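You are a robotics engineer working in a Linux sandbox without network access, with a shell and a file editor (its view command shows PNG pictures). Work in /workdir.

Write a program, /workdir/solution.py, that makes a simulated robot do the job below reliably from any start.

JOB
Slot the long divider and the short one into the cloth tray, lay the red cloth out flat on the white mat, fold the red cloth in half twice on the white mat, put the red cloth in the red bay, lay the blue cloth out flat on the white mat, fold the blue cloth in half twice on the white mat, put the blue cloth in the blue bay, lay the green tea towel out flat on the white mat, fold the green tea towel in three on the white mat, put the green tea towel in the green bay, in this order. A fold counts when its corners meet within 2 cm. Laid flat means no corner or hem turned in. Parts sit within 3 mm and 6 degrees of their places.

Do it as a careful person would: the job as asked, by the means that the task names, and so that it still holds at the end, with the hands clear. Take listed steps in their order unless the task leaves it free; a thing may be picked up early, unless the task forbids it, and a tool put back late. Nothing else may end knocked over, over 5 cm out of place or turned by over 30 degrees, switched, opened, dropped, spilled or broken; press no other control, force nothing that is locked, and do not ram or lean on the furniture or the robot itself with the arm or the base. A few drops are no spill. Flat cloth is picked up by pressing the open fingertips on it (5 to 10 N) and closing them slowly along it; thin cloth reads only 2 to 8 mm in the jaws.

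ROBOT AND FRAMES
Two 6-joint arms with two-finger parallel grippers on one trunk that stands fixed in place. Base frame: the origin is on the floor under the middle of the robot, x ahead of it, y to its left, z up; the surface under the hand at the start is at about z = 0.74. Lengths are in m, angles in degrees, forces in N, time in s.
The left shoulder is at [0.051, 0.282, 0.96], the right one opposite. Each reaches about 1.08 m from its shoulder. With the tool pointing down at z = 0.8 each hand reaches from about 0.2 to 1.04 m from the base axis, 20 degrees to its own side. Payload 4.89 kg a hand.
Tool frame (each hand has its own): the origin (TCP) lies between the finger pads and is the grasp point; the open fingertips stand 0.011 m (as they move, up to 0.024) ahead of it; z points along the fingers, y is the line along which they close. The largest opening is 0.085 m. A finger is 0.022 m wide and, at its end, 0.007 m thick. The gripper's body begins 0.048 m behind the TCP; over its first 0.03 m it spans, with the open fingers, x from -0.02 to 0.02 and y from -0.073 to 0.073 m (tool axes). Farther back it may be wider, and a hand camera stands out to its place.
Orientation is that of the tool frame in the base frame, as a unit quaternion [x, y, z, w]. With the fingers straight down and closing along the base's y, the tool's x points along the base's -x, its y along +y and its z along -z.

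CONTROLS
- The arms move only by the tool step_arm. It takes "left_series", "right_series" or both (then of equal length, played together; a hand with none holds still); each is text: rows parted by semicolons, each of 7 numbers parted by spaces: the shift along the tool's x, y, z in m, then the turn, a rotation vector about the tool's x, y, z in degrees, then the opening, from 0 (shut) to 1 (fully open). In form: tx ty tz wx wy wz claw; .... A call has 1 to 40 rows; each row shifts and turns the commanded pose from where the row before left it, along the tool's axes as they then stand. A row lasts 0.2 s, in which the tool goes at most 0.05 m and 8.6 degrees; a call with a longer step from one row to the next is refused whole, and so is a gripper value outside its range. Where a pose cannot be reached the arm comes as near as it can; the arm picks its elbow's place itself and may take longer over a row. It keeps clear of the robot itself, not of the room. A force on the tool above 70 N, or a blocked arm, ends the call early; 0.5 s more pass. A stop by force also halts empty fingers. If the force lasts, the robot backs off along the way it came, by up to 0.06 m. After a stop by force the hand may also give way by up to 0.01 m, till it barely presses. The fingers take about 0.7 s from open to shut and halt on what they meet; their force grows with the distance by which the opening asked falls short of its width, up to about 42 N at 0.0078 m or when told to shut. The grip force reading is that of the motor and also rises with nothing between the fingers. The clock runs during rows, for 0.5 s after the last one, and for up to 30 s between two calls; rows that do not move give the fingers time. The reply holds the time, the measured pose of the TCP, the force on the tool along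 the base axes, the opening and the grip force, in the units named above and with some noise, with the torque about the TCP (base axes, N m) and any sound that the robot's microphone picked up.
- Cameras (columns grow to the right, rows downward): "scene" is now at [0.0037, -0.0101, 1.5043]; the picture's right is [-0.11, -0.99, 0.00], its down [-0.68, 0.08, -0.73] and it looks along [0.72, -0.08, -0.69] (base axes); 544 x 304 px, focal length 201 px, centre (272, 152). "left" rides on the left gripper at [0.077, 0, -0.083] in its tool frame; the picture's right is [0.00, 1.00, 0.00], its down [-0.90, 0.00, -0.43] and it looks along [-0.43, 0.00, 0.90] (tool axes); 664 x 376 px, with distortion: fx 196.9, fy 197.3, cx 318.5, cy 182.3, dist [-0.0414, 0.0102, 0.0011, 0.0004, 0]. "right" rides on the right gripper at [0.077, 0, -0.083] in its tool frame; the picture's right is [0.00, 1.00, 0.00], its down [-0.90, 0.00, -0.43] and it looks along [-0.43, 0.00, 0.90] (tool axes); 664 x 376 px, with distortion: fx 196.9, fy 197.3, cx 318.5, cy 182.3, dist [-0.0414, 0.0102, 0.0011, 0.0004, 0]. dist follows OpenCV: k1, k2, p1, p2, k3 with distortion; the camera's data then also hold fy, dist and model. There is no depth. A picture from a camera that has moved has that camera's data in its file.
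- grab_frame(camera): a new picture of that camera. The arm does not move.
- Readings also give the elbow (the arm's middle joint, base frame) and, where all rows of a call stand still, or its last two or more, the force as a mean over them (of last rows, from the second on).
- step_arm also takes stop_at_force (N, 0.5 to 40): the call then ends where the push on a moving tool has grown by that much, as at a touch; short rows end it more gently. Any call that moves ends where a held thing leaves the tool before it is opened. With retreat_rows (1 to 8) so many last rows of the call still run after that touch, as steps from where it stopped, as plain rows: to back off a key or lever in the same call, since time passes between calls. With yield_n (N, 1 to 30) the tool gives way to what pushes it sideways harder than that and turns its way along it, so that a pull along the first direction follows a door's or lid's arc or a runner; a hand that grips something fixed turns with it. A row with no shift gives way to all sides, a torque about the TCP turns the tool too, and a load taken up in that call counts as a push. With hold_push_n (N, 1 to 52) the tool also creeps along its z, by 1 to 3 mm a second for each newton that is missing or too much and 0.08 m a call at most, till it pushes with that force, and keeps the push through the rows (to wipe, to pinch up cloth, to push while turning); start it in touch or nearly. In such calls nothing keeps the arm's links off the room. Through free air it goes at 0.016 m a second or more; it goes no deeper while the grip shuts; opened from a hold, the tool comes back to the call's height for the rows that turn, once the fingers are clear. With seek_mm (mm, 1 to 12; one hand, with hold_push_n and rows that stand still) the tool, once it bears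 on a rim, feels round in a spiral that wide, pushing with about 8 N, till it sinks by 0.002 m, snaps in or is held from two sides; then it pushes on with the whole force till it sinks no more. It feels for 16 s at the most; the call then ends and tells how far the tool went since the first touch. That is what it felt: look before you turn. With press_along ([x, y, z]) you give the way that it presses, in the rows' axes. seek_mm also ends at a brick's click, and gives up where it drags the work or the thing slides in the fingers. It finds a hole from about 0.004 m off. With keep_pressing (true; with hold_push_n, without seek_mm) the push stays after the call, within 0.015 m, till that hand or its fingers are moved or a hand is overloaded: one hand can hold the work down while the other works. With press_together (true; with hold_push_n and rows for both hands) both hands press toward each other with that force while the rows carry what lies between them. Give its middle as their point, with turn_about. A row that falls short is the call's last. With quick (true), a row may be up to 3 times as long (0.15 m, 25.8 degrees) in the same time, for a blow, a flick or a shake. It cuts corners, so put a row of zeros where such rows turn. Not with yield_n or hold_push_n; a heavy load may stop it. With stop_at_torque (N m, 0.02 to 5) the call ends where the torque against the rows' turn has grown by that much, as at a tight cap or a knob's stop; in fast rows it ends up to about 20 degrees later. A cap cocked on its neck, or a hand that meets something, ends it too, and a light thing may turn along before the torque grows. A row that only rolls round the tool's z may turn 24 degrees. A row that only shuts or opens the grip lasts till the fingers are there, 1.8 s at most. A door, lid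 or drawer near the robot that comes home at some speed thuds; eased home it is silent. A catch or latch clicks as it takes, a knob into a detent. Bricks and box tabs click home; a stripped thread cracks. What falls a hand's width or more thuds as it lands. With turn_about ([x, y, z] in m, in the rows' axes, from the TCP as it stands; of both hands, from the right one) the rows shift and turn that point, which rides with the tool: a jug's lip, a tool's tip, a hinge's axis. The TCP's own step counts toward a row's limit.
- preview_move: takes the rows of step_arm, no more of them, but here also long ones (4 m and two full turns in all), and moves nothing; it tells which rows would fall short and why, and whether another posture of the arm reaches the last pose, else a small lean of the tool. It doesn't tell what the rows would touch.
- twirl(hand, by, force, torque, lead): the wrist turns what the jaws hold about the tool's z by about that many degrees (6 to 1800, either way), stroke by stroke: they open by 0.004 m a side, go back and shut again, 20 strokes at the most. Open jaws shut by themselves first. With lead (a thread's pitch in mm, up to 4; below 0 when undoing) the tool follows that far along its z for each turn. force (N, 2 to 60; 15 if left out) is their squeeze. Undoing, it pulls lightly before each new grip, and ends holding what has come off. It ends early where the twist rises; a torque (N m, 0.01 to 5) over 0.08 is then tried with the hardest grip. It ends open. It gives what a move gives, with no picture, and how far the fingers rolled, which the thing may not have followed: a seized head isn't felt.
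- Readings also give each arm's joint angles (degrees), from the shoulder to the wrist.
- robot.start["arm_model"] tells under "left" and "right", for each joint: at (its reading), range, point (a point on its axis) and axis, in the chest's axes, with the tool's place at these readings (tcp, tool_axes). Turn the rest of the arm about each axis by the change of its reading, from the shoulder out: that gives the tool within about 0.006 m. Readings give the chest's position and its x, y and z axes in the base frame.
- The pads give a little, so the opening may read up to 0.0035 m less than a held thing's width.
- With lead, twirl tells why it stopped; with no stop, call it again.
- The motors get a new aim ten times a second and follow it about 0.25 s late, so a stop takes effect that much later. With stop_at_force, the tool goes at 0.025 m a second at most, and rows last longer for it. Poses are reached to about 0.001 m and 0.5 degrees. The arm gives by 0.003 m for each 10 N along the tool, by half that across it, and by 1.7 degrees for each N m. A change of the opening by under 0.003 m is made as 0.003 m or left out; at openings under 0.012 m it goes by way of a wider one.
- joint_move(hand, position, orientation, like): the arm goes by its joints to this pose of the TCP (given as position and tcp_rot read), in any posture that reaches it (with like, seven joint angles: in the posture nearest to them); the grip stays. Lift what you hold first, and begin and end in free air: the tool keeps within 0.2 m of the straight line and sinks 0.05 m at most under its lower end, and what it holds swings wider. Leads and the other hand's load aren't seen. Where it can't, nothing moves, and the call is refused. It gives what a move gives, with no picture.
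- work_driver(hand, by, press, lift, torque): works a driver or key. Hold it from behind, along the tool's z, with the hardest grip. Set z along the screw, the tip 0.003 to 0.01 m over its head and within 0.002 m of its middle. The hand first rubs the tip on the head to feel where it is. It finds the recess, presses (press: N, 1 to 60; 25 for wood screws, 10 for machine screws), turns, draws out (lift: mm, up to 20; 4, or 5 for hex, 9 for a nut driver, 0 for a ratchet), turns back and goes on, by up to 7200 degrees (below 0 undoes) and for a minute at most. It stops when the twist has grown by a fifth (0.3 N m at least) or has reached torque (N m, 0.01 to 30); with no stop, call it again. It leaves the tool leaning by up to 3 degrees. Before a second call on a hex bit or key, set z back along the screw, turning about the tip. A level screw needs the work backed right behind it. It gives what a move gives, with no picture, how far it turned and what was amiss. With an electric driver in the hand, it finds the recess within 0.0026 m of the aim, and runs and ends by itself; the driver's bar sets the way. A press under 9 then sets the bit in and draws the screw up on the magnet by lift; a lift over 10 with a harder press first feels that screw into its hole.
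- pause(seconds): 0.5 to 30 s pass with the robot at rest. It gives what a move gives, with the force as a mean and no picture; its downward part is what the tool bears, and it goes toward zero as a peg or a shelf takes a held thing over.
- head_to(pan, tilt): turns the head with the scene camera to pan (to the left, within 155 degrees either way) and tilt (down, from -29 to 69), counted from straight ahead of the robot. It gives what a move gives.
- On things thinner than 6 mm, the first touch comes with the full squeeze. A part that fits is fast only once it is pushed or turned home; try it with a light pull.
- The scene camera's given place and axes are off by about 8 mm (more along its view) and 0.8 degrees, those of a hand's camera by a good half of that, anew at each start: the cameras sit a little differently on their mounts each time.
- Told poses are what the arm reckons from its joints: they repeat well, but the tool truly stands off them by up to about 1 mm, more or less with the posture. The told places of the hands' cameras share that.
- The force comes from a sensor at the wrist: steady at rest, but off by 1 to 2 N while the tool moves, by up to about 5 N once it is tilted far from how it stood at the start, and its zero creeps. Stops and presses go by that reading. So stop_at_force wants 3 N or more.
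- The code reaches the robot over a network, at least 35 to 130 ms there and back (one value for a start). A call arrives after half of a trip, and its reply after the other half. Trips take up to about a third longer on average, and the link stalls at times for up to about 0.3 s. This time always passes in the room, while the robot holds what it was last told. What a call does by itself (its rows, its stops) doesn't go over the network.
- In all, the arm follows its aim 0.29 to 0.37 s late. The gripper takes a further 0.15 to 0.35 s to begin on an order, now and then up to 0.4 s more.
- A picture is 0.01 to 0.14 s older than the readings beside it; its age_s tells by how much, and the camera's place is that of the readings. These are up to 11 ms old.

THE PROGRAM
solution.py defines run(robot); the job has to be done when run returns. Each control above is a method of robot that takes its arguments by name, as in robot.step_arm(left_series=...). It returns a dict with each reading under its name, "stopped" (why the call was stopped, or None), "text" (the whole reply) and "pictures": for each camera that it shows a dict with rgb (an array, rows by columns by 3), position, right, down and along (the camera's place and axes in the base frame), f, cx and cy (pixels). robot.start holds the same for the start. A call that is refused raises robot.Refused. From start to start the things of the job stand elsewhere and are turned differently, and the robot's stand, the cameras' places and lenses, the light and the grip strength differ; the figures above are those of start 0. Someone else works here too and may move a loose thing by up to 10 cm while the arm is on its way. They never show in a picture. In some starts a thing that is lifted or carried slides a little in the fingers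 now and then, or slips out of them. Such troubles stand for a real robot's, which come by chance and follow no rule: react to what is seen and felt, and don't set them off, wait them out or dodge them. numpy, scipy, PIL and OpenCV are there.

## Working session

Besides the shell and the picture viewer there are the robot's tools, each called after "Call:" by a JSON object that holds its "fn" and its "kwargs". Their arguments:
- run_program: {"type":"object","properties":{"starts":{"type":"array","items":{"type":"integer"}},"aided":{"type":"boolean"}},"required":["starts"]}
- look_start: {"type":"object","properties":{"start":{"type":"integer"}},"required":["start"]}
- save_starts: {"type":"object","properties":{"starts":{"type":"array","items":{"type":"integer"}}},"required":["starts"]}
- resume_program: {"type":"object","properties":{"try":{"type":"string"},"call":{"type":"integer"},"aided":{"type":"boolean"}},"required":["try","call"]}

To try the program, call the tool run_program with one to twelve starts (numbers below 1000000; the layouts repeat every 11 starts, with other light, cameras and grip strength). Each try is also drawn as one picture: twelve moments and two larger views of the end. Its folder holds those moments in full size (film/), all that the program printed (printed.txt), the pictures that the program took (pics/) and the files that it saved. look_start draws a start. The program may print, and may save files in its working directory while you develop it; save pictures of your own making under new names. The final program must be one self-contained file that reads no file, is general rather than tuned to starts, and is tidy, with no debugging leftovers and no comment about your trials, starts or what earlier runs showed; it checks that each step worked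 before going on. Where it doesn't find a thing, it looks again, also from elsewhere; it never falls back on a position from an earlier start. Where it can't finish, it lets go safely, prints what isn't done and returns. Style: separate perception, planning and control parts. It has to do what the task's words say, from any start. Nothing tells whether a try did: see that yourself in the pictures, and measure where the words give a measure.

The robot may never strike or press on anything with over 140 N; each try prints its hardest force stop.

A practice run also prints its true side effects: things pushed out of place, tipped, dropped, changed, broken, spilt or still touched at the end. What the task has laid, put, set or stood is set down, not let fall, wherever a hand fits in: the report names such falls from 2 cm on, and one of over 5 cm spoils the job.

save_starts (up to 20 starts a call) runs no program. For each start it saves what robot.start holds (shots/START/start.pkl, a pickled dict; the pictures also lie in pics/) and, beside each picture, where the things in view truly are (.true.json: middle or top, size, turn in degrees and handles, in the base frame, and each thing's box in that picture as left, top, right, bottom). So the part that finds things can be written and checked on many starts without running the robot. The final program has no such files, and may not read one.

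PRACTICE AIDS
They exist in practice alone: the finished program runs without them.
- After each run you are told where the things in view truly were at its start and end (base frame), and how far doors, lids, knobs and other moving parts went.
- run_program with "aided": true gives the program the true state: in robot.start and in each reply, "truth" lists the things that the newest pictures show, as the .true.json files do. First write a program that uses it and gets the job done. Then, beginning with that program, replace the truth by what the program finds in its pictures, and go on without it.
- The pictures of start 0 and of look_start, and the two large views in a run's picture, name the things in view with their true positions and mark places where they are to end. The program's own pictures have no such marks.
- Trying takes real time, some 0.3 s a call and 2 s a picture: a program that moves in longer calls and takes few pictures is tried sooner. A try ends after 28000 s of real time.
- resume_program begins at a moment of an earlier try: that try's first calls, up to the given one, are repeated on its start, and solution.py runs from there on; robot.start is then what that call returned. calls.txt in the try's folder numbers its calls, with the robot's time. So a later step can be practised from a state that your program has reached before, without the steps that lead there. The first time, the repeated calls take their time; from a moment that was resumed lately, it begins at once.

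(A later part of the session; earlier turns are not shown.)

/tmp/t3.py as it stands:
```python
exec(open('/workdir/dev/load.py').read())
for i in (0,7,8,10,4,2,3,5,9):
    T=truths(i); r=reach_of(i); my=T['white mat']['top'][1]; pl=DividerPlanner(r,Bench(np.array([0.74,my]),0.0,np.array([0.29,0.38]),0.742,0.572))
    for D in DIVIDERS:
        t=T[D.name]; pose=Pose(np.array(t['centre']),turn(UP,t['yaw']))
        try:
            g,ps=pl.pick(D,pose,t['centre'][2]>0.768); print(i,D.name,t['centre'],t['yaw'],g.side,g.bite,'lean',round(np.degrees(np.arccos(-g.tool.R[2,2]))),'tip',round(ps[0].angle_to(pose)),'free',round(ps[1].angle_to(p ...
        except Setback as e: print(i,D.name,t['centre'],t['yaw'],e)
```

```bash
cd /workdir; cat dev/p2b_cloth.py dev/p3b_cloth.py dev/p3d_strategy.py
```

```text
# --- Cloth ---------------------------------------------------------------------------

FREE_ROWS = 195     # a hand's picture shows no part of its own open gripper above this row


def unhidden(picture):
    """Where a hand's picture is not covered by its own black gripper."""
    bright = cv2.GaussianBlur(picture.rgb.max(axis=2), (0, 0), 1.0)
    tinted = np.maximum.reduce([colour_score(picture.rgb, c) for c in ("red", "green", "blue")]) > 1
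    hidden = (bright < 110) & ~tinted
    hidden[:FREE_ROWS] = False
    hidden = cv2.morphologyEx(hidden.astype(np.uint8), cv2.MORPH_OPEN, np.ones((5, 5), np.uint8))
    return cv2.dilate(hidden, np.ones((7, 7), np.uint8)) == 0


def colour_map(pictures, colour, grid, z):
    """The colour's score on a level plane: the least of the pictures that show a place, 0 where none does."""
    points = grid.points(z)
    scores = [np.where(p.sample(unhidden(p), points) > 0.99, p.sample(colour_score(p.rgb, colour), points), np.inf)
              for p in pictures]
    score = np.min(scores, axis=0)
    return np.where(np.isfinite(score), score, 0.0), np.isfinite(score)


@dataclass
class Vertex:
    """A place where an outline turns left, by so many degrees."""
    index: int
    at: np.ndarray
    turn: float

    @property
    def likeness(self):
        """From 0 to 1, how likely it is one of the cloth's own corners."""
        return float(np.interp(self.turn, [30, 45, 70, 110], [0.1, 0.3, 0.8, 1.0]))


class Outline:
    """The outline of a cloth seen from above, as points 1 mm apart that run anticlockwise."""

    def __init__(self, mask, grid, whole):
        self.mask, self.grid, self.whole = mask, grid, whole
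        contour = max(cv2.findContours(mask.astype(np.uint8), cv2.RETR_EXTERNAL, cv2.CHAIN_APPROX_NONE)[0], key=len)
        points = ndimage.gaussian_filter1d(grid.to_world(contour[:, 0]), 1.5, axis=0, mode="wrap")
        if cv2.contourArea(points.astype(np.float32), oriented=True) < 0:
            points = points[::-1]
        points = np.vstack([points, points[:1]])
        run = np.r_[0, np.cumsum(np.linalg.norm(np.diff(points, axis=0), axis=1))]
        marks = np.arange(0, run[-1], 0.001)
        self.points = np.stack([np.interp(marks, run, points[:, k]) for k in (0, 1)], -1)
        self.area = float(mask.sum()) * grid.cell ** 2
        self.centre = grid.to_world(np.argwhere(mask).mean(axis=0)[::-1])

    def point(self, index):
        return self.points[index % len(self.points)]

    def stretch(self, first, last):
        """The points from one index to another, going round."""
        return self.point(first + np.arange((last - first) % len(self.points) + 1))

    def nearest(self, xy):
        return self.points[np.argmin(np.linalg.norm(self.points - xy, axis=1))]

    def covers(self, xy):
        return self.grid.pick(self.mask, xy)

    def inner(self, depth):
        """Places 4 mm apart that lie at least this deep inside, or else the deepest."""
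        deep = ndimage.distance_transform_edt(self.mask)[::4, ::4] * self.grid.cell
        return self.grid.to_world(4 * np.argwhere(deep >= min(depth, deep.max()))[:, ::-1])

    def vertices(self):
        def turning(step):
            ahead, behind = ((way * (np.roll(self.points, -way * step, axis=0) - self.points)) @ [1, 1j] for way in (1, -1))
            return np.angle(ahead / behind, deg=True)

        wide = turning(22)
        sharp = wide + 0.5 * turning(9)
        peaks = (sharp == ndimage.maximum_filter1d(sharp, 41, mode="wrap")) & (wide > 28)
        return [Vertex(int(k), self.points[k], float(wide[k])) for k in np.flatnonzero(peaks)]

    def box(self):
        """The corners, anticlockwise, of the smallest rectangle round the outline."""
        corners = cv2.boxPoints(cv2.minAreaRect(self.points.astype(np.float32) * 1000)).astype(float) / 1000
        return corners if left_of(corners[1] - corners[0]) @ (corners[2] - corners[1]) > 0 else corners[::-1]

    def quad(self):
        """The four corners, anticlockwise, of the straight-sided shape that fits the outline best."""
        corners = self.box()
        for _ in range(2):
            along = unit(np.roll(corners, -1, axis=0) - corners)
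            nearest = np.argmin([abs((self.points - c) @ left_of(u)) for c, u in zip(corners, along)], axis=0)
            lines = []
            for k in range(4):
                part = self.points[nearest == k]
                part = part[len(part) // 10:] if len(part) > 10 else corners[[k, (k + 1) % 4]]
                fit = cv2.fitLine((part * 1000).astype(np.float32), cv2.DIST_HUBER, 0, 0.01, 0.01)[:, 0].astype(float)
                lines.append((fit[2:] / 1000, fit[:2] if abs(fit[:2] @ along[k]) > 0.9 else along[k]))
            corners = np.array([p + u * ((q - p) @ left_of(v)) / (u @ left_of(v))
                                for (p, u), (q, v) in zip(lines[-1:] + lines[:-1], lines)])
        return corners


def find_outline(pictures, colour, near, z, shun=None):
    """The largest patch of this colour around a place, leaving out the places that shun tells; None if there is none."""
    grid = Grid(near, 0.3, 0.001)
    score, seen = colour_map(pictures, colour, grid, z)
    mask = score > 1
    if shun is not None:
        mask &= ~shun(grid.points(z))
    mask = cv2.morphologyEx(mask.astype(np.uint8), cv2.MORPH_CLOSE, np.ones((3, 3), np.uint8))
    labels, count = ndimage.label(ndimage.binary_fill_holes(mask))
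    if count == 0:
        return None
    index = np.arange(1, count + 1)
    areas = ndimage.sum(mask, labels, index) * grid.cell ** 2
    away = np.linalg.norm(np.array(ndimage.center_of_mass(labels > 0, labels, index)) - grid.count / 2, axis=1) * grid.cell
    best = int(np.argmax(areas * np.exp(-(away / 0.2) ** 2)))
    if areas[best] < 0.003:
        return None
    mask = labels == best + 1
    seen[[0, -1]] = seen[:, [0, -1]] = False
    rim = cv2.dilate(mask.astype(np.uint8), np.ones((5, 5), np.uint8)) > 0
    return Outline(mask, grid, whole=(rim & ~mask & ~seen).sum() < 25)



def side_lengths(corners):
    return np.linalg.norm(np.roll(corners, -1, axis=0) - corners, axis=1)


def long_side_first(corners):
    return np.roll(corners, -int(side_lengths(corners) @ [1, -1, 1, -1] < 0), axis=0)


def long_bearing(corners):
    a, b, c, d = long_side_first(corners)
    return bearing(b - a + c - d)


@dataclass
class Flaw:
    """A place where a nearly flat cloth falls short of its rectangle by depth: a corner or hem is turned in, or pleated."""
    kind: str
    at: np.ndarray
    outward: np.ndarray
    depth: float


def find_flaws(outline, size, leeway=0.0):
    """The flaws of a cloth that should lie as a rectangle of this size (long, short)."""
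    corners, flaws = long_side_first(outline.quad()), []
    for k, (a, b) in enumerate(zip(corners, np.roll(corners, -1, axis=0))):
        along, nearest = unit(b - a), outline.nearest(a)
        if length(a - nearest) > 0.012 + leeway:
            flaws.append(Flaw("corner", nearest, unit(a - nearest), length(a - nearest)))
        lack = size[k % 2] - length(b - a)
        if lack > 0.017 + leeway:
            flaws += [Flaw("hem", end + 0.04 * left_of(along), way * along, lack) for end, way in ((a, -1), (b, 1))]
        marks = np.linspace(a, b, 13)[3:-3]
        dents = [length(mark - outline.nearest(mark)) * (not outline.covers(mark)) for mark in marks]
        if max(dents) > 0.009 + leeway:
            flaws.append(Flaw("hem", outline.nearest(marks[np.argmax(dents)]), -left_of(along), max(dents)))
    return flaws


def lies_as(outline, size, over=0.012):
    """Whether a cloth covers a rectangle of this size (long, short) and nothing sticks out by more than over."""
    excess = side_lengths(long_side_first(outline.box()))[:2] - size
    return excess.max() < over and excess.min() > -0.02 and outline.area > 0.86 * size[0] * size[1]


# --- Holds on cloth ------------------------------------------------------------------

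LAYER = 0.001           # the thickness of one layer of cloth
ONE_PLY = 0.0029        # a ridge of a single layer reads less than this in the jaws


@dataclass
class Cloth:
    """A cloth with its sizes (long, short): flat, and after each fold."""
    name: str
    colour: str
    sizes: tuple

    @property
    def size(self):
        return self.sizes[0]

    @property
    def square(self):
        return self.size[0] == self.size[1]

    def openness(self, outline):
        return outline.area / (self.size[0] * self.size[1])


HALVED_TWICE = ((0.245, 0.245), (0.245, 0.1225), (0.1225, 0.1225))
CLOTHS = (Cloth("red cloth", "red", HALVED_TWICE), Cloth("blue cloth", "blue", HALVED_TWICE),
          Cloth("green tea towel", "green", ((0.345, 0.245), (0.245, 0.115))))


@dataclass
class Pinch:
    """How cloth is pinched up: how far inside its edge, from what opening, sliding how far inwards, pressing how hard."""
    inset: float
    claw: float
    slide: float
    press: float
    layers: int = 1


HEM_PINCH = Pinch(0.015, 0.45, 0.015, 7.0)
TOP_PINCH = Pinch(0.03, 0.3, 0.0, 2.5)          # takes only the upper of two layers
DEEP_PINCH = Pinch(0.028, 0.55, 0.0, 8.0)
CORNER_PINCH = Pinch(0.026, 0.45, 0.0, 6.0)
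CREASE_PINCH = Pinch(0.018, 0.4, 0.0, 6.0)
DOUBLE_PINCH = Pinch(0.046, 0.45, 0.0, 7.0, layers=2)
STACK_PINCH = Pinch(0.032, 0.5, 0.0, 10.0, layers=3)


@dataclass
class Hold:
    """One or two places by which to lift a cloth, so that it hangs by drop and can be drawn down towards outward."""
    kind: str
    places: tuple
    outward: np.ndarray
    drop: float
    pinch: Pinch
    promise: float = 1.0

    @property
    def ridge(self):
        return self.outward if self.kind == "corner" else left_of(self.outward)

    @property
    def middle(self):
        return np.mean(self.places, axis=0)


def edge_hold(outline, first, last, cloth, pinch):
    """The Hold by both ends of a stretch of the outline, promising by how straight that is; None if it cannot be a hem."""
    edge = outline.stretch(first, last)
    span, inward = length(edge[-1] - edge[0]), left_of(unit(edge[-1] - edge[0]))
    depths = (edge - edge[0]) @ inward
    if span < 0.12 or len(edge) * 0.001 > 1.35 * span or abs(depths).max() > 0.045:
        return None
    places = []
    for run in (edge[14:60], edge[:-14][::-1][:46]):
        roomy = outline.covers(run + (pinch.inset + 0.02) * inward)
        places.append(run[np.argmax(roomy) if roomy.any() else -1] + pinch.inset * inward)
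    drop = cloth.size[span > cloth.size[1] + 0.015] - pinch.inset
    return Hold("hem", tuple(places), -inward, drop, pinch, np.interp(-depths.min(), [0.01, 0.04], [1, 0.15]))


def hem_holds(outline, cloth, pinch):
    """Holds by two vertices that may be neighbouring corners, or by one and a place along its hem."""
    def like_hem(span, hem):
        return np.interp(span / hem, [0.5, 0.8, 0.98, 1.05], [0.25, 1, 1, 0.03])

    vertices, (long, short), holds = outline.vertices(), cloth.size, []
    for a, b in itertools.permutations(vertices, 2):
        hold, span = edge_hold(outline, a.index, b.index, cloth, pinch), length(b.at - a.at)
        if hold:
            fits = max(0.8 * like_hem(span, short), like_hem(span, long) * (cloth.square or span > short + 0.005))
            hold.promise *= a.likeness * b.likeness * fits
            holds.append(hold)
    for vertex, ends in itertools.product(vertices, ((0, 185), (-185, 0))):
        hold = edge_hold(outline, vertex.index + ends[0], vertex.index + ends[1], cloth, pinch)
        if hold:
            hold.promise *= 0.2 * vertex.likeness
            holds.append(hold)
    return holds


def corner_holds(outline, cloth, promise):
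    """Holds with one hand by a vertex; the cloth then hangs out to its opposite corner."""
    cells, holds = outline.inner(0.001), []
    for vertex in outline.vertices():
        outward = unit(vertex.at - cells[np.linalg.norm(cells - vertex.at, axis=1) < 0.04].mean(axis=0))
        holds.append(Hold("corner", (vertex.at - CORNER_PINCH.inset * outward,), outward, np.hypot(*cloth.size) - 0.03,
                          CORNER_PINCH, promise * vertex.likeness))
    return holds


def crease_hold(corners, share, drop):
    """The Hold by both ends of a crease that runs across a cloth at this share of the way from its first side."""
    a0, a1, b1, b0 = corners
    ends = a0 + share * (b0 - a0), a1 + share * (b1 - a1)
    along = unit(ends[1] - ends[0])
    return Hold("crease", (ends[0] + CREASE_PINCH.inset * along, ends[1] - CREASE_PINCH.inset * along), left_of(along),
                drop, CREASE_PINCH)


def side_facing(corners, direction):
    """The middle and the outward normal of that side of a shape which faces this way."""
    ends = np.roll(corners, -1, axis=0)
    k = int(np.argmax([-left_of(unit(b - a)) @ direction for a, b in zip(corners, ends)]))
    return (corners[k] + ends[k]) / 2, -left_of(unit(ends[k] - corners[k]))


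def lies_in_bay(outline, cloth, bay):
    """Whether a cloth lies folded between the walls of its bay."""
    x, y, _ = abs(bay.inverse() @ np.c_[outline.points, np.zeros(len(outline.points))]).max(axis=0)
    return x < TRAY_HALF / 2 + 0.004 and y < TRAY_HALF / (1 + cloth.square) + 0.004 and lies_as(outline, cloth.sizes[-1], 0.018)


# --- Spreading -----------------------------------------------------------------------

NEARLY_FLAT, FLAT = 0.78, 0.93      # shares of a cloth's area that its outline covers
HEM_DRAWS = {0: 0.0, 25: 0.7, -25: 0.7, -90: 0.9, 90: 1.0, 180: 1.0}
CORNER_DRAWS = {-90: 0.0, -60: 0.3, -120: 0.3, 90: 0.5, 0: 0.8}


class Spreading:
    """Chooses, round by round, what is done next to a cloth that does not yet lie flat in its place."""

    def __init__(self, planner, cloth, chance):
        self.planner, self.cloth, self.chance = planner, cloth, chance
        self.history = []       # how open the cloth lay in each round
        self.stale = 0          # rounds since it last lay more open
        self.set_down = []      # where the hands last let go of it
        self.missed = []        # where pinches have caught nothing since then
        self.layered = False    # whether a hand then held several layers
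        self.remedies = []      # (kind, bearing) of what was tried on its flaws since then
        self.flawed = np.inf    # the summed depth of those flaws
        self.shifts = 0

    def lifted(self, places, layered):
        self.set_down, self.layered = places, layered
        self.missed, self.remedies, self.flawed, self.shifts = [], [], np.inf, 0

    def next_step(self, outline, others):
        """A Move, Comb or Slide, or None if the cloth lies flat in its place; others are the other cloths' outlines."""
        cloth, planner, openness = self.cloth, self.planner, self.cloth.openness(outline)
        self.stale = 0 if openness > max(self.history[-3:], default=0.0) + 0.03 else self.stale + 1
        self.history.append(openness)
        corners = outline.quad()
        askew, centre = planner.askew(corners, cloth), planner.place_for(cloth)
        if openness < NEARLY_FLAT or (abs(askew) > 30 and not cloth.square):
            return self.lift(outline, others)
        leeway = np.interp(sum(past > FLAT - 0.03 for past in self.history), [6, 16], [0, 0.007])
        flaws = find_flaws(outline, cloth.size, leeway)
        flat = not flaws and openness > FLAT - 4 * leeway
        astray = max(abs(askew) / 8, length(corners.mean(axis=0) - centre) / 0.018)
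        if astray > (1 if flat else 3) and self.shifts < 3:
            self.shifts += 1
            return planner.shifting(corners, centre, askew) or self.lift(outline, others)
        if flat and astray < 2:
            return None
        return self.remedy(outline, flaws) or self.lift(outline, others)

    def remedy(self, outline, flaws):
        """A way not yet tried to undo the deepest flaws while the cloth stays on the table, or None."""
        flawed = sum(flaw.depth for flaw in flaws)
        if flawed < self.flawed - 0.01:
            self.remedies, self.flawed = self.remedies[-1:], flawed
        flaws = sorted(flaws, key=lambda flaw: -flaw.depth * (1.5 if flaw.kind == "corner" else 1.0))
        for flaw, kind in ((flaw, kind) for some in (flaws[:1], flaws[1:2]) for kind in ("comb", "overhang") for flaw in some):
            facing = bearing(flaw.outward)
            if len(self.remedies) >= 4 or any(kind == k and abs(wrap(facing - b)) < 35 for k, b in self.remedies):
                continue
            if kind == "comb":
                step = self.planner.combing(outline, flaw, self.comb_press(flaw))
            else:
                step = self.planner.overhanging(outline.quad(), self.cloth, flaw)
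            if step:
                self.remedies.append((kind, facing))
                if kind == "overhang":
                    self.remedies = [(k, b + step.spin) for k, b in self.remedies]
                return step
        return None

    def comb_press(self, flaw):
        return -3.0 if flaw.kind == "corner" else 1.5

    def holds(self, outline, others):
        """The holds worth trying; the longer the cloth has not opened, the more chance has a say in their promise."""
        cloth, openness = self.cloth, self.history[-1]
        heaped = openness < 0.33 or not self.planner.bench.on_mat(outline.centre, 0.02)
        pinch = DEEP_PINCH if len(self.missed) > 1 else HEM_PINCH
        if self.layered and self.stale and not self.missed and self.chance.random() < 0.5:
            pinch = TOP_PINCH
        holds = corner_holds(outline, cloth, 1.0 if heaped else 0.02 * (1 + self.stale * (openness < NEARLY_FLAT)))
        holds += hem_holds(outline, cloth, pinch) if self.set_down or not heaped else []
        for hold in holds:
            def among(places):
                return [any(length(place - other) < 0.04 for other in places) for place in hold.places]

            hold.promise *= 0.15 ** all(among(self.set_down)) * 0.5 ** sum(among(self.missed))
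            room = min((length(place - other.nearest(place)) for place in hold.places for other in others), default=1.0)
            hold.promise *= np.interp(room, [0.03, 0.06], [0.05, 1.0])
            hold.promise *= 0.5 if openness > NEARLY_FLAT and hold.drop > cloth.size[1] else 1.0
            hold.promise *= np.exp(self.chance.normal(0, 0.1 + 0.1 * min(self.stale, 8)))
        return sorted(holds, key=lambda hold: -hold.promise)

    def courses(self, hold, outline):
        draws = HEM_DRAWS if hold.kind == "hem" else CORNER_DRAWS
        return list(self.planner.laying(hold, outline.centre, self.planner.place_for(self.cloth), draws))

    def lift(self, outline, others):
        """The Move that promises most for lifting the cloth and laying it out anew."""
        best, worth = None, 0.0
        for hold in self.holds(outline, others):
            if hold.promise <= worth:
                break
            move = self.planner.fit(hold, self.courses(hold, outline), tries=2)
            if move and hold.promise * np.exp(-0.3 * move.cost) > worth:
                best, worth = move, hold.promise * np.exp(-0.3 * move.cost)
        if best is None:
            raise Setback(f"no hold on the {self.cloth.name} is within reach")
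        return best
```

```bash
cd /workdir; cat dev/p3c_moves.py
```

```text
# --- Moves with cloth ----------------------------------------------------------------

def nearest_leg(points, place):
    """The index of the point that comes next for something at this place on the way through the points."""
    misses = [length(place - a) + length(b - place) - length(b - a) for a, b in zip(points, points[1:])]
    return int(np.argmin(misses)) + 1 if misses and min(misses) < 0.01 else 0


@dataclass
class Step:
    """Where the hands that hold a cloth are: their middle, the fingertips' height, how far they have turned and swung."""
    middle: np.ndarray
    z: float
    spin: float = 0.0
    tilt: tuple = (0.0, 0.0)


@dataclass
class Course:
    """The steps up to where a cloth hangs and the steps down from there."""
    cost: float
    rise: list
    fall: list


@dataclass
class Move:
    """A hold with the poses in which the hands pinch it and the course along which they take it."""
    hold: Hold
    rig: "Rig"
    course: Course
    cost: float


@dataclass
class Comb:
    """One hand holds a cloth down while the other one's shut fingertips sweep along the stroke with this press."""
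    spots: dict
    sweeper: str
    stroke: np.ndarray
    press: float


@dataclass
class Slide:
    """One hand presses on a cloth and takes it over the table through these poses."""
    side: str
    poses: list
    spin: float


class Rig:
    """The hands that hold a cloth, moved as one."""

    def __init__(self, reach, spots):
        self.reach, self.spots = reach, spots
        self.middle = np.mean([pose.p[:2] for pose in spots.values()], axis=0)
        self.span = 2 * length(next(iter(spots.values())).p[:2] - self.middle)

    def widened(self, span):
        return Rig(self.reach, {side: spot.shifted(at_height(unit(spot.p[:2] - self.middle) * (span - self.span) / 2, 0))
                                for side, spot in self.spots.items()})

    def attitude(self, side, step):
        return swung(step.tilt) @ turn(UP, step.spin) @ self.spots[side].R

    def poses(self, step):
        """The hands' poses, leant where they must be, or None if the arms cannot take them."""
        poses = {}
        for side, spot in self.spots.items():
            xy = step.middle + turn(UP, step.spin)[:2, :2] @ (spot.p[:2] - self.middle)
            pose = Pose(at_height(xy, step.z), self.attitude(side, step))
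            for _ in range(2):
                pose = pose and self.reach.lean(side, Pose(at_height(xy, step.z + touch_height(pose.R)), pose.R), 0.008)
            if pose is None:
                return None
            poses[side] = pose
        return poses if len(poses) == 1 or self.reach.apart(poses) > 0.018 else None

    def path(self, steps):
        """The poses for a list of steps, or None if one cannot be taken or a wrist would overturn."""
        path, last = [], None
        for step in steps:
            poses = self.poses(step)
            if poses is None:
                return None
            rolls = np.array([self.reach.arms[s].posture(p).wrist_roll for s, p in poses.items()])
            if last is not None and abs(rolls - last).max() > 120:
                return None
            path.append(poses)
            last = rolls
        return path


def carried(start, goal, z, spin):
    """Steps at one height from one place to another while turning."""
    count = max(2, int(abs(spin) / 20) + 1, int(length(goal - start) / 0.08) + 1)
    return [Step(start + (goal - start) * k / count, z, spin * k / count) for k in range(1, count + 1)]


class ClothPlanner:
    """Chooses how the hands pinch a hold and along which course they take it."""

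    def __init__(self, reach, bench):
        self.reach, self.bench = reach, bench

    def place_for(self, cloth):
        """Where on the mat a cloth is best worked: drawn to the left where the left arm would else have far to go."""
        room = (self.bench.mat_size[1] - cloth.size[0]) / 2 - 0.008
        return self.bench.mat + np.clip(-0.15 - self.bench.mat[1], 0, room) * heading(self.bench.yaw + 90)[:2]

    def pinch_poses(self, side, place, hold):
        """(cost, pose, posture) for pinching up the ridge of a hold at one of its places, the best first."""
        found, z = [], self.bench.height_at(place) + LAYER * (hold.pinch.layers - 1)
        skews = (0,) if hold.kind in ("crease", "stack") else (0, 12, -12, 24, -24)
        for skew, flip, pitch in itertools.product(skews, (0, 180), (0, 10, -10, 20, -20, 30, -30, 40, -40)):
            R = tool_down(bearing(hold.ridge) + skew + flip, pitch)
            pose = Pose(at_height(place, z + touch_height(R, hold.pinch.claw)), R)
            if self.reach.fits(side, pose) and self.reach.fits(side, pose.backed(0.05)):
                posture = self.reach.arms[side].posture(pose)
                found.append(((skew / 25) ** 2 + (pitch / 35) ** 2 + (posture.wrist_roll / 400) ** 2, pose, posture))
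        return sorted(found, key=lambda option: option[0])

    def pinch_choices(self, hold, sides):
        """(cost, poses, wrist rolls) for the given hands at the places of a hold, the best first."""
        places = dict(zip(sides, hold.places))
        options = [self.pinch_poses(side, place, hold)[:36] for side, place in places.items()]
        choices = []
        for both in itertools.product(*options):
            if len(both) == 1 or gap_between(both[0][2], both[1][2]) > 0.025:
                choices.append((sum(o[0] for o in both), dict(zip(places, (o[1] for o in both))),
                                np.array([o[2].wrist_roll for o in both])))
        return sorted(choices, key=lambda choice: choice[0])

    def fit(self, hold, courses, tries=3, leeway=50.0):
        """The cheapest Move along one of these courses, or None; leaning a hand by leeway at the end costs 1."""
        best = None
        for sides in itertools.permutations(SIDES, len(hold.places)):
            choices = self.pinch_choices(hold, sides)
            for course in sorted(courses, key=lambda course: course.cost):
                last = course.fall[-1]
                for pinch_cost, spots, _ in [c for c in choices if abs(c[2] + last.spin).max() < 175][:tries]:
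                    if best and course.cost + pinch_cost >= best.cost:
                        break
                    rig = Rig(self.reach, spots)
                    path = rig.path(course.fall[::-1]) and rig.path(course.rise + course.fall)
                    if path:
                        leaning = max(p.angle_to(Pose(p.p, rig.attitude(s, last))) for s, p in path[-1].items())
                        total = course.cost + pinch_cost + (leaning / leeway) ** 2
                        if best is None or total < best.cost:
                            best = Move(hold, rig, course, total)
        return best

    def widest(self, move, span):
        """The rig of a move widened as far towards this span as its course allows."""
        rigs = (move.rig.widened(trial) for trial in np.arange(span, move.rig.span, -0.025))
        return next((rig for rig in rigs if rig.path(move.course.rise[-1:] + move.course.fall)), move.rig)

    def laying(self, hold, body, centre, draws):
        """Courses that lift a cloth, turn it and draw it down round this centre; draws gives the cost of each bearing.

        Drawn away from the robot, it is pulled up over the table's edge, which strips open what is tucked under.
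        """
        bench, z, hang, both = self.bench, self.bench.mat_z, hold.drop - 0.01, len(hold.places) == 2
        top = z + hang + 0.03
        over = np.array([np.clip(body[0], bench.edge_x + 0.08, bench.mat[0]), body[1]])
        over = (over + hold.middle) / 2 if over[0] < hold.middle[0] else over
        rise = [Step(hold.middle + (over - hold.middle) * k ** 2, z + (top - z) * k) for k in (0.15, 0.4, 0.7, 1.0)]
        for (draw, cost), aside in itertools.product(draws.items(), (0.0, 0.04)):
            spin, ahead = wrap(bench.yaw + draw - bearing(hold.outward)), heading(bench.yaw + draw)[:2]
            stripped = both and abs(draw) <= 30
            end = centre + [0, aside] + ahead * (hold.drop / 2 - 0.018)
            start = end - ahead * ((end[0] - bench.edge_x + 0.06) / ahead[0] if stripped else hang + 0.07 * both)
            tray_side = min(start[1], end[1]) - 0.12 * abs(ahead[0])
            start, end = (place + [0, max(0.0, bench.mat[1] - 0.17 - tray_side)] for place in (start, end))
            down, run, knee = (0.07, 0.15, 0.08) if stripped else (-0.012, 0.03 + 0.07 * both, 0.028)
            fall = [Step(start, z + hang - down, spin)]
            fall += [Step(place, height, spin) for place, height in zip(np.linspace(start + ahead * run, end - 0.04 * ahead, 4),
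                                                                        np.linspace(z + hang - knee, z + 0.022, 4))]
            if abs(spin) < 150 or not both:
                yield Course(cost + 10 * aside + (spin / 150) ** 2, rise,
                             carried(over, start, top, spin) + fall + [Step(end, z + 0.009, spin)])

    def halving(self, hold, centre):
        """Courses that lift a cloth by a crease through its middle and drape it so that it lies round this centre."""
        z, middle, hang = self.bench.mat_z, hold.middle, hold.drop
        for sign, roll in itertools.product((1, -1), (50, 35)):
            ahead = sign * hold.outward
            end = centre + ahead * hang / 2
            start = end - ahead * (hang + 0.05)
            rise = [Step(middle, z + hang + 0.025)] + carried(middle, start, z + hang + 0.025, 0.0)
            fall = [Step(start + ahead * run, z + height, 0.0, -ahead * roll * share) for run, height, share in
                    ((0.015, hang - 0.003, 0.3), (0.095, hang - 0.04, 0.6), (hang + 0.05, 0.008, 1.0))]
            yield Course((50 - roll) / 15, rise, fall)

    def pleating(self, hold):
        """Courses that lift a crease a third of the way along a cloth and lay it on the far hem, which stays down."""
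        z, middle, ahead, free = self.bench.mat_z, hold.middle, hold.outward, hold.drop
        for roll in (50, 35):
            steps = [Step(middle + ahead * (2 * free * run + 0.024 * np.sin(np.radians(roll * share))),
                          z + free * height, 0.0, -ahead * roll * share)
                     for run, height, share in ((0.04, 0.2, 0), (0.2, 0.6, 0), (0.42, 0.86, 0.2), (0.6, 0.82, 0.4),
                                                (0.8, 0.54, 0.7), (0.94, 0.26, 0.9), (1.0, 0.08, 1))]
            yield Course((50 - roll) / 15, steps[:-1], steps[-1:])

    def stowing(self, hold, bay, draws):
        """Courses that hang a folded cloth over the rim of a bay and draw it in along one of these bearings."""
        z, middle, hang = bay.p[2], hold.middle, hold.drop
        top = z + PLATE_HEIGHT + hang + 0.03
        for draw in draws:
            spin, ahead = wrap(bearing(bay.R[:, 0]) + draw - bearing(hold.outward)), heading(bearing(bay.R[:, 0]) + draw)[:2]
            end = bay.p[:2] + ahead * (hang / 2 - 0.008)
            start = end - ahead * (hang + 0.05)
            over = middle - hold.outward * min(hang / 2, 0.06)
            for spin in (spin, spin - np.sign(spin) * 360):
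                rise = [Step(middle + (over - middle) * k ** 2, z + (top - z) * k) for k in (0.15, 0.5, 1.0)]
                fall = [Step(start + ahead * run, z + height, spin) for run, height in
                        ((0.0, hang + 0.02), (0.07, hang - 0.004), (hang + 0.027, 0.066), (hang + 0.05, 0.011))]
                yield Course((spin / 200) ** 2, rise + carried(over, start, top, spin), fall)

    def pressing_poses(self, side, place, yaws, tilts):
        """(cost, pose, posture) for shut fingertips on a place, the best first; yaws gives the cost of each bearing."""
        found = []
        for (yaw, cost), tilt in itertools.product(yaws.items(), tilts):
            R = tilted(yaw, tilt)
            pose = Pose(at_height(place, self.bench.height_at(place) + touch_height(R, 0.0)), R)
            if self.reach.fits(side, pose) and self.reach.fits(side, pose.backed(0.05)):
                posture = self.reach.arms[side].posture(pose)
                found.append((cost + (length(tilt) / 25) ** 2 + (posture.wrist_roll / 300) ** 2, pose, posture))
        return sorted(found, key=lambda option: option[0])[:24]

    def combing(self, outline, flaw, press):
        """The Comb that sweeps outwards over a flaw, or None."""
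        out, options = flaw.outward, []
        start = flaw.at - max(flaw.depth + 0.03, 0.07 * (flaw.kind == "hem")) * out
        stroke = at_height(flaw.at + (flaw.depth + 0.012) * out - start, 0)
        across = {bearing(out) + flip + skew: (skew / 40) ** 2 for flip in (90, -90) for skew in (0, 20, -20, 45, -45)}
        for (pinner, sweeper), away in itertools.product(itertools.permutations(SIDES), (0.16, 0.13, 0.1)):
            if outline.covers(start - (away + 0.015) * out):
                far = {side: unit(start - self.reach.arms[side].base[:2]) for side in SIDES}
                pins = self.pressing_poses(pinner, start - away * out, dict.fromkeys(range(0, 360, 45), 0.0),
                                           [0 * out, 18 * out, 30 * out, 20 * far[pinner], 35 * far[pinner]])
                sweeps = self.pressing_poses(sweeper, start, across, [0 * out, -15 * out, 15 * far[sweeper], 30 * far[sweeper]])
                options += [(0.4 * pin[0] + sweep[0], {pinner: pin[1], sweeper: sweep[1]}, sweeper) for sweep in sweeps
                            if self.reach.fits(sweeper, sweep[1].shifted(stroke))
                            for pin in pins if gap_between(pin[2], sweep[2]) > 0.025]
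        return Comb(*min(options, key=lambda option: option[0])[1:], stroke, press) if options else None

    def sliding(self, place, along, steps):
        """The Slide that starts at a place, with the fingers open along this bearing, and goes through the steps, or None."""
        z, options = self.bench.height_at(place) + touch_height(tool_down(), 1.0), []
        for side, flip in itertools.product(SIDES, (90, -90)):
            poses = [Pose(at_height(step.middle, z), tool_down(along + flip + step.spin)) for step in [Step(place, z)] + steps]
            rolls = np.array([self.reach.arms[side].posture(pose).wrist_roll for pose in poses])
            if all(self.reach.fits(side, pose) for pose in poses) and abs(np.diff(rolls)).max() < 120:
                options.append((abs(rolls).max() / 600 + length(place - self.reach.arms[side].base[:2]), side, poses))
        return Slide(*min(options, key=lambda option: option[0])[1:], steps[-1].spin) if options else None

    def askew(self, corners, cloth):
        """The least turn that squares a cloth with the mat, its long side along the mat's."""
        return wrap(self.bench.yaw + 90 - long_bearing(corners), 90 if cloth.square else 180)

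    def shifting(self, corners, centre, spin=0.0):
        """The Slide that takes a cloth to this centre while turning it, or None."""
        middle = corners.mean(axis=0)
        return self.sliding(middle, long_bearing(corners), carried(middle, centre, 0.0, spin))

    def overhanging(self, corners, cloth, flaw):
        """The Slide that takes a flaw out over the table's edge and back, or None; only a square cloth bears turning."""
        bench, middle = self.bench, corners.mean(axis=0)
        facing = wrap(bench.yaw + 180 - bearing(flaw.outward))
        spin = np.sign(facing) * max(0.0, abs(facing) - 20 * (flaw.kind == "corner")) * cloth.square
        if abs(facing - spin) > 60:
            return None
        place, spun = middle - 0.025 * flaw.outward, turn(UP, spin)[:2, :2]
        inside = bench.mat + [0.02, 0] + spun @ (place - middle)
        tip = spun @ (flaw.at - flaw.depth * flaw.outward - place)
        outside = np.array([max(bench.edge_x - 0.035 - tip[0], bench.edge_x + 0.055), inside[1]])
        last = spin + self.askew((corners - middle) @ spun.T, cloth)
        home = self.place_for(cloth) + turn(UP, last)[:2, :2] @ (place - middle)
        steps = carried(place, inside, 0.0, spin) + [Step(outside, 0.0, spin), Step(inside, 0.0, spin), Step(home, 0.0, last)]
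        return self.sliding(place, long_bearing(corners), steps)

    def first_fold(self, corners, cloth):
        """The Move that halves a flat square cloth or lays a long one in three, or None."""
        moves, corners = [], long_side_first(corners)
        for k in range(4) if cloth.square else (1, 3):
            shape = np.roll(corners, -k, axis=0)
            run = side_lengths(shape)[1::2].mean()
            if cloth.square:
                hold = crease_hold(shape, 1 / 2, run / 2 - 0.016)
                moves.append(self.fit(hold, list(self.halving(hold, self.place_for(cloth))), tries=8))
            else:
                hold = crease_hold(shape, 1 / 3, run / 3 - 0.016)
                moves.append(self.fit(hold, list(self.pleating(hold)), tries=12))
        return min(filter(None, moves), key=lambda move: move.cost, default=None)

    def second_fold(self, corners, crease):
        """The Move that halves a cloth again whose first crease faces this way, or None."""
        edge, facing = side_facing(corners, -crease)
        run, moves = side_lengths(long_side_first(corners))[::2].mean(), []
        for way in (1, -1):
            hold = Hold("crease", (edge - DOUBLE_PINCH.inset * facing,), way * left_of(facing), run / 2 - 0.016, DOUBLE_PINCH)
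            moves.append(self.fit(hold, list(self.halving(hold, self.bench.mat)), tries=8))
        return min(filter(None, moves), key=lambda move: move.cost, default=None)

    def into_bay(self, corners, cloth, crease, bay):
        """The Move that takes a folded cloth to its bay, a square by its last crease and a long one by an end, or None."""
        moves = []
        for way in [crease] if cloth.square else [left_of(crease), -left_of(crease)]:
            edge, facing = side_facing(corners, way)
            drop = length(edge - side_facing(corners, -way)[0]) - STACK_PINCH.inset - 0.013
            hold = Hold("stack", (edge - STACK_PINCH.inset * facing,), facing, drop, STACK_PINCH)
            moves.append(self.fit(hold, list(self.stowing(hold, bay, (0,) if cloth.square else (90, -90))), tries=18, leeway=10))
        return min(filter(None, moves), key=lambda move: move.cost, default=None)

    def parting(self, outline, other, park):
        """(Move, pin) for one hand to take another cloth off towards park while the other holds this one down, or None."""
        bench, grips, pins = self.bench, other.inner(0.02), outline.inner(0.018)
        gaps = np.array([length(place - outline.nearest(place)) for place in grips])
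        place = grips[np.argmin(abs(gaps - 0.045) + 0.1 * np.linalg.norm(grips - outline.centre, axis=1))]
        away = unit(park - outline.nearest(place))
        goal = place + away * max(0.13, (park - place) @ away)
        hold = Hold("corner", (place,), -away, 0.1, CORNER_PINCH)
        course = Course(0.0, [Step(place + 0.06 * away, bench.mat_z + 0.06)],
                        carried(place + 0.06 * away, goal, bench.mat_z + 0.14, 0.0) + [Step(goal, bench.mat_z + 0.045)])
        for apart, side in itertools.product((0.13, 0.16, 0.2), SIDES):
            pin = pins[np.argmin(abs(np.linalg.norm(pins - place, axis=1) - apart) + 0.3 * (pins - place) @ away)]
            holding = self.pressing_poses(other_side(side), pin, dict.fromkeys(range(0, 360, 45), 0.0), [0 * away, 20 * away])
            for (_, spot, posture), (_, pose, held) in itertools.product(self.pinch_poses(side, place, hold)[:20], holding):
                rig = Rig(self.reach, {side: spot})
                path = gap_between(posture, held) > 0.025 and rig.path(course.rise + course.fall)
                if path and all(self.reach.apart({**poses, other_side(side): pose}) > 0.02 for poses in path):
                    return Move(hold, rig, course, 0.0), {other_side(side): pose}
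        return None

    def over_tray(self, outline, tray):
        """A pose of the right hand over that part of a cloth on the tray which lies farthest from walls and dividers."""
        places = outline.inner(0.02)
        x, y, _ = (tray.inverse() @ np.c_[places, np.zeros(len(places))]).T
        free = np.minimum.reduce([abs(x), abs(np.maximum(abs(x), abs(y)) - TRAY_HALF), np.where(x < 0, abs(y), 1.0)])
        place = at_height(places[np.argmax(free)], tray.p[2] + 0.1)
        poses = [Pose(place, tool_down(yaw)) for yaw in (0, 45, -45, 90, -90)]
        return next((pose for pose in poses if self.reach.fits("right", pose.raised(-0.08))), poses[0])
```

```bash
cd /workdir; cat dev/p5_cloth.py; python3 /tmp/t3.py
```

```text
PIN_PRESS, COMB_PIN_PRESS, SLIDE_PRESS = 14.0, 8.0, 6.0


class ClothHands:
    """What the hands do with cloth: pinch it, take it along a course, comb it and slide it."""

    def __init__(self, hands, mover):
        self.hands, self.mover = hands, mover

    def holding(self, sides, least=0.0006):
        return all(self.hands.opening(side) > least for side in sides)

    def close_along(self, spots, push, pinch, outward):
        """The rows with which hands that touch the cloth press on it and close along it.

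        The press is eased before the last squeeze, which could otherwise drive the cloth into the mat.
        """
        rows, claws = {}, np.linspace(pinch.claw, 0.1, max(3, int(pinch.claw / 0.08)))
        for side, pose in spots.items():
            sway = 0.0013 * unit(pose.R[:, 0] * [1, 1, 0])
            rises = np.diff(finger_reach(claws)) * abs(pose.R[2, 2])
            closing = [(at_height(-outward * pinch.slide / len(rises), rise), claw) for rise, claw in zip(rises, claws[1:])]
            closing += [(0 * UP, 0.1)] * 2
            rows[side] = [((push[side] - pinch.press) / ARM_STIFFNESS * UP, pinch.claw), (0 * UP, pinch.claw)]
            rows[side] += [(shift + sway * (-1) ** k, claw) for k, (shift, claw) in enumerate(closing)]
            rows[side] += [((pinch.press - 0.5) / ARM_STIFFNESS * UP - sway * (len(closing) % 2), 0.0), (0 * UP, 0.0)]
        return rows

    def pinch(self, move, pin=None):
        """Pinches up the hold of a move, while another hand may press down at pin; True if each hand then holds cloth."""
        spots, pinch = move.rig.spots, move.hold.pinch
        push = self.mover.touch({**spots, **(pin or {})}, pinch.claw)
        for side in pin or ():
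            self.hands.nudge({side: [((push[side] - PIN_PRESS) / ARM_STIFFNESS * UP, pinch.claw)]})
        self.hands.nudge(self.close_along(spots, push, pinch, move.hold.outward))
        return self.holding(spots)

    def let_go(self, sides, claw=0.6):
        away = {side: self.hands.pose(side).backed(0.06) for side in sides}
        self.hands.move({side + "_claw": claw for side in sides}, dict(rows=1), away)

    def follow(self, path, speed):
        """Takes the hands along a path; goes on with one hand if the other loses its hold. False if both have."""
        hands, first = self.hands, next(iter(path[0]))
        for _ in range(3):
            stopped = hands.move(*[dict(poses, speed=speed) for poses in path])
            if not any(self.holding([side]) for side in path[0]):
                return False
            if not stopped:
                break
            path = path[nearest_leg([poses[first].p for poses in path], hands.pose(first).p):]
        return True

    def stretch(self, move, widest):
        """Draws the hands apart till the hem between them is taut; returns the Rig as it then is."""
        hands = self.hands
        taut = hands.move(dict(widest.poses(move.course.rise[-1]), speed=0.02), stop_at_force=3)
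        return move.rig.widened(length((hands.pose("left").p - hands.pose("right").p)[:2]) - 0.004 * bool(taut))

    def lift_and_lay(self, move, widest):
        """Lifts a cloth, stretches it and lays it down; returns where it was let go and whether a hand held
        several layers, or None if it did not come up."""
        hands, rig, course = self.hands, move.rig, move.course
        if not (self.pinch(move) and self.follow(rig.path(course.rise), 0.18)):
            return self.let_go(rig.spots)
        layered = max(hands.opening(side) for side in rig.spots) > ONE_PLY
        if widest.span > rig.span + 0.004 and self.holding(rig.spots):
            rig = self.stretch(move, widest)
        self.follow(rig.path(course.fall) or move.rig.path(course.fall), 0.15)
        places = [hands.pose(side).p[:2] for side in rig.spots]
        self.release(move)
        return places, layered

    def release(self, move):
        self.let_go(move.rig.spots)

    def drape(self, move):
        """Lifts a cloth by a crease and lays it down folded; the fingers slip off the crease barely open."""
        hands, sides = self.hands, move.rig.spots
        if not (self.pinch(move) and self.holding(sides, ONE_PLY * (move.hold.pinch.layers > 1))):
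            return self.let_go(sides, 0.45)
        self.follow(move.rig.path(move.course.rise + move.course.fall), 0.12)
        hands.move(dict(rows=1), {side + "_claw": 0.15 for side in sides},
                   dict({side: hands.pose(side).backed(0.035).raised(0.004) for side in sides}, speed=0.1),
                   {side: hands.pose(side).backed(0.04).raised(0.07) for side in sides})

    def carry(self, move, pin=None):
        """Takes a cloth along a course and lets go of it; False if the fingers did not get all its layers."""
        sides = move.rig.spots
        held = self.pinch(move, pin) and self.holding(sides, ONE_PLY * (move.hold.pinch.layers > 1))
        if held:
            self.follow(move.rig.path(move.course.rise + move.course.fall), 0.12)
        self.let_go([*sides, *(pin or ())], 0.4)
        return held

    def comb(self, comb):
        hands, push = self.hands, self.mover.touch(comb.spots, 0.0)
        count, rows = int(length(comb.stroke) / 0.008), {}
        for side in comb.spots:
            press, stroke = (comb.press, comb.stroke) if side == comb.sweeper else (COMB_PIN_PRESS, 0 * UP)
            rows[side] = [(shift, 0.0) for shift in [(push[side] - press) / ARM_STIFFNESS * UP, 0 * UP] + [stroke / count] * count]
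        hands.nudge(rows)
        hands.move({side: hands.pose(side).backed(0.06) for side in comb.spots})

    def slide(self, slide):
        hands, side = self.hands, slide.side
        self.mover.touch({side: slide.poses[0]}, 1.0)
        z = hands.pose(side).p[2]
        hands.move(*[{side: Pose(at_height(pose.p, z), pose.R), "speed": 0.1} for pose in slide.poses[1:]], dict(rows=1),
                   hold_push_n=SLIDE_PRESS)
        hands.move({side: hands.pose(side).raised(0.06)})

    def fish(self, side, above, goal):
        """Feels down from a pose for cloth at an unknown height, pinches it up and lowers it at goal."""
        hands = self.hands
        self.mover.rest(other_side(side))
        self.mover.go({side: above}, **{side + "_claw": STACK_PINCH.claw})
        hands.move({side: above.raised(TABLE_Z - above.p[2])}, stop_at_force=4)
        hands.nudge(self.close_along({side: above}, {side: 4.0}, STACK_PINCH, np.zeros(2)))
        if self.holding([side]):
            way = [above.raised(0.2), goal.raised(above.p[2] + 0.2 - goal.p[2]), goal]
            self.follow([{side: self.mover.reach.lean(side, pose) or pose} for pose in way], 0.12)
        self.let_go([side], STACK_PINCH.claw)


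ROUNDS = 70     # how often a cloth is looked at and handled to spread it before it is given up


class ClothHandler:
    """Spreads, folds and stows the cloths, looking after each step at what came of it."""

    def __init__(self, hands, mover, bench, tray):
        self.hands, self.mover, self.bench, self.tray = hands, mover, bench, tray
        self.reach, self.work = mover.reach, ClothHands(hands, mover)
        self.planner = ClothPlanner(self.reach, bench)
        self.chance = np.random.default_rng(0)
        self.waiting = list(CLOTHS)     # the cloths that are not yet in their bays
        self.expected = None            # where the cloth in work should lie
        self.pictures = []
        self.rounds = 0

    def view(self, at):
        """Takes a picture with each hand from over this place."""
        goal = {}
        for side, aside in zip(SIDES, (0.135, -0.135)):
            for pull in (0.0, 0.06, 0.12, 0.2):
                place = at + [0, aside] + pull * unit(self.reach.arms[side].base[:2] - at)
                goal[side] = self.reach.lean(side, Pose(at_height(place, self.bench.mat_z + 0.29), tool_down(0)))
                if goal[side] and length(yaw_and_tilt(goal[side].R)[1]) < 25:
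                    break
        self.mover.go({s: pose or self.mover.rest_pose(s) for s, pose in goal.items()}, settle=True, left_claw=1, right_claw=1)
        self.pictures = [self.hands.look(side) for side in SIDES]

    def outline_of(self, cloth, near, layers=1):
        """The outline of a cloth outside the tray in the newest pictures, or None."""
        to_tray = self.tray.pose.inverse()
        return find_outline(self.pictures, cloth.colour, near, self.bench.mat_z + 0.002 + LAYER * layers,
                            lambda points: abs(to_tray @ points)[..., :2].max(axis=-1) < TRAY_HALF + 0.003)

    def find(self, cloth, layers=1):
        """The outline of a cloth, looked for where it is expected, then round the mat, and at last in the tray."""
        places = [self.bench.mat + shift for shift in ([0, 0.32], [0, 0], [0, 0.5], [0.18, 0.15])]
        for at in places if self.expected is None else [self.expected] + places:
            for _ in range(3):
                self.view(at)
                outline = self.outline_of(cloth, at, layers)
                if outline is None or (outline.whole and length(outline.centre - at) < 0.13):
                    break
                at = np.maximum(outline.centre, [self.bench.edge_x + 0.08, -np.inf])
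            if outline:
                self.expected = np.maximum(outline.centre, [self.bench.edge_x + 0.08, -np.inf])
                return outline
        self.fetch_from_tray(cloth)
        raise Setback(f"the {cloth.name} was not found")

    def in_the_way(self, cloth, outline, other):
        """Whether another cloth lies where this one is worked, or touches it and so may be caught in it."""
        inside = abs(self.bench.local(other.points) - self.bench.local(self.planner.place_for(cloth))) < np.flip(cloth.size) / 2
        touching = min(length(point - outline.nearest(point)) for point in other.points[::4]) < 0.008
        return touching or inside.all(axis=1).any()

    def make_room(self, cloth, outline, others):
        """Takes another cloth that is in the way off to the left; returns whether there was one."""
        for name, other in others.items():
            park = self.bench.mat + [-0.04, 0.33 if name == self.waiting[1].name and len(others) > 1 else 0.44]
            plan = self.in_the_way(cloth, outline, other) and self.planner.parting(outline, other, park)
            if plan:
                self.work.carry(*plan)
                return True
        return False

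    def spread(self, cloth):
        """Lays a cloth out flat on the mat; returns its outline."""
        spreading, partings = Spreading(self.planner, cloth, self.chance), 0
        while self.rounds < ROUNDS:
            self.rounds += 1
            outline = self.find(cloth)
            others = {c.name: seen for c in self.waiting if c is not cloth and (seen := self.outline_of(c, outline.centre))}
            if spreading.set_down and self.make_room(cloth, outline, others):
                partings += 1
                if partings > 3:
                    raise Impasse(f"the {cloth.name} is caught in another cloth and does not come free")
                continue
            step = spreading.next_step(outline, list(others.values()))
            if step is None:
                return outline
            if isinstance(step, Comb):
                self.work.comb(step)
                continue
            if isinstance(step, Slide):
                self.work.slide(step)
            elif laid := self.work.lift_and_lay(step, self.planner.widest(step, cloth.size[0] - 0.02)):
                spreading.lifted(*laid)
                partings = 0
            else:
                spreading.missed += step.hold.places
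                continue
            self.expected = self.planner.place_for(cloth)
        raise Setback(f"the {cloth.name} does not come to lie flat")

    def shift(self, outline, shift):
        corners = outline.quad()
        slide = self.planner.shifting(corners, corners.mean(axis=0) + shift)
        if slide:
            self.work.slide(slide)

    def fold(self, cloth, outline, number, crease):
        """Makes a cloth's first or second fold; returns its outline and the way that the new crease faces."""
        before, after = cloth.sizes[number:number + 2]
        for _ in range(4):
            corners = outline.quad()
            move = self.planner.second_fold(corners, crease) if number else self.planner.first_fold(corners, cloth)
            if move:
                self.work.drape(move)
            else:
                self.shift(outline, 0.03 * unit([0.5, 0.0] - outline.centre))
            outline = self.find(cloth, 2 + number)
            if move and lies_as(outline, after):
                return outline, unit(move.course.fall[-1].middle - move.course.rise[-1].middle)
            if not lies_as(outline, before) or (number == 0 and find_flaws(outline, before, 0.005)):
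                break
        raise Setback(f"a fold of the {cloth.name} went amiss")

    def look_into_bay(self, cloth):
        """The outline of what lies of a cloth in and round its bay, seen from straight above, or None."""
        bay = self.tray.bay(cloth.colour)
        self.pictures = self.mover.look_at("right", bay.p, [0, 20, -20, 45, -45], distance=0.3, steepness=88)
        return self.pictures and find_outline(self.pictures, cloth.colour, bay.p, bay.p[2] + 0.006)

    def fetch_from_tray(self, cloth):
        """Takes a cloth that lies in or on the tray back to the mat."""
        self.mover.rest("left")
        outline = self.look_into_bay(cloth)
        if outline and outline.area > 1.6 * np.prod(LABEL_SIZE):
            above = self.planner.over_tray(outline, self.tray.pose)
            self.expected = self.bench.mat
            self.work.fish("right", above, Pose(at_height(self.bench.mat, self.bench.mat_z + 0.06), above.R))

    def stow(self, cloth, outline, crease):
        """Puts a folded cloth into its bay."""
        for _ in range(4):
            room = self.bench.mat_size / 2 - abs(self.bench.local(outline.box())).max(axis=0)
            if room.min() < -0.01:
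                self.shift(outline, (0.02 - room.min()) * unit(self.bench.mat - outline.centre))
            else:
                self.mover.rest("left")
                self.tray.look([c.colour for c in self.waiting])
                move = self.planner.into_bay(outline.quad(), cloth, crease, self.tray.bay(cloth.colour))
                if move is None:
                    raise Setback(f"the {cloth.colour} bay is out of reach")
                if self.work.carry(move):
                    stowed = self.look_into_bay(cloth)
                    if stowed and lies_in_bay(stowed, cloth, self.tray.bay(cloth.colour)):
                        return
                    self.fetch_from_tray(cloth)
                    break
            outline = self.find(cloth, 4)
            if not lies_as(outline, cloth.sizes[-1]):
                break
        raise Setback(f"the {cloth.name} did not come to lie folded in its bay")

    def put_away(self, cloth):
        """Spreads, folds and stows one cloth, beginning anew where a step goes amiss."""
        self.expected, self.rounds, troubles = None, 0, []
        while self.rounds < ROUNDS and len(troubles) < 20:
            try:
                outline, crease = self.spread(cloth), None
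                for number in range(len(cloth.sizes) - 1):
                    outline, crease = self.fold(cloth, outline, number, crease)
                self.stow(cloth, outline, crease)
                return self.waiting.remove(cloth)
            except Impasse:
                raise
            except Setback as setback:
                troubles.append(setback)
                self.regroup(setback)
        raise troubles[-1]

    def regroup(self, setback):
        low = [side for side in SIDES if self.hands.pose(side).p[2] < TABLE_Z + 0.12 or self.hands.claw[side] < 0.1]
        if low:
            self.work.let_go(low)
0 long divider [1.071, 0.129, 0.765] 50.0 right [-0.11   0.     0.008] lean 42 tip 0 free 0 [0. 0. 0.]
0 short divider [0.936, 0.209, 0.771] -85.0 left [-0.062  0.     0.012] lean 42 tip 0 free 0 [0. 0. 0.]
7 long divider [1.073, 0.195, 0.765] 78.0 the long divider is out of reach
7 short divider [0.93, 0.202, 0.771] -92.0 left [-0.062  0.     0.012] lean 42 tip 0 free 0 [0. 0. 0.]
8 long divider [1.109, 0.263, 0.765] -86.0 the long divider is out of reach
8 short divider [0.933, 0.28, 0.771] -90.0 left [-0.062  0.     0.012] lean 42 tip 0 free 0 [0. 0. 0.]
10 long divider [1.098, 0.28, 0.765] -104.0 the long divider is out of reach
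10 short divider [0.93, 0.21, 0.771] -93.0 left [-0.062  0.     0.012] lean 42 tip 0 free 0 [0. 0. 0.]
4 long divider [0.964, 0.29, 0.765] -94.0 left [-0.062  0.     0.008] lean 10 tip 0 free 0 [0. 0. 0.]
4 short divider [1.058, 0.19, 0.771] -108.0 left [0.062 0.    0.012] lean 34 tip 39 free 21 [-0.035  0.008  0.   ]
2 long divider [1.031, 0.042, 0.771] -63.0 left [-0.11   0.     0.008] lean 42 tip 0 free 0 [0. 0. 0.]
2 short divider [0.992, 0.022, 0.771] -63.0 left [-0.062  0.     0.012] lean 42 tip 0 free 0 [0. 0. 0.]
3 long divider [1.009, 0.194, 0.771] -65.0 left [-0.11   0.     0.008] lean 42 tip 0 free 0 [0. 0. 0.]
3 short divider [0.969, 0.175, 0.771] -65.0 left [-0.062  0.     0.012] lean 42 tip 0 free 0 [0. 0. 0.]
5 long divider [0.984, 0.158, 0.771] -92.0 left [-0.11   0.     0.008] lean 42 tip 6 free 3 [0. 0. 0.]
5 short divider [0.94, 0.16, 0.771] -92.0 left [-0.062  0.     0.012] lean 42 tip 0 free 0 [0. 0. 0.]
9 long divider [0.978, -0.108, 0.771] -81.0 left [-0.11   0.     0.008] lean 42 tip 0 free 0 [0. 0. 0.]
9 short divider [0.935, -0.114, 0.771] -81.0 left [-0.062  0.     0.012] lean 42 tip 0 free 0 [0. 0. 0.]
```

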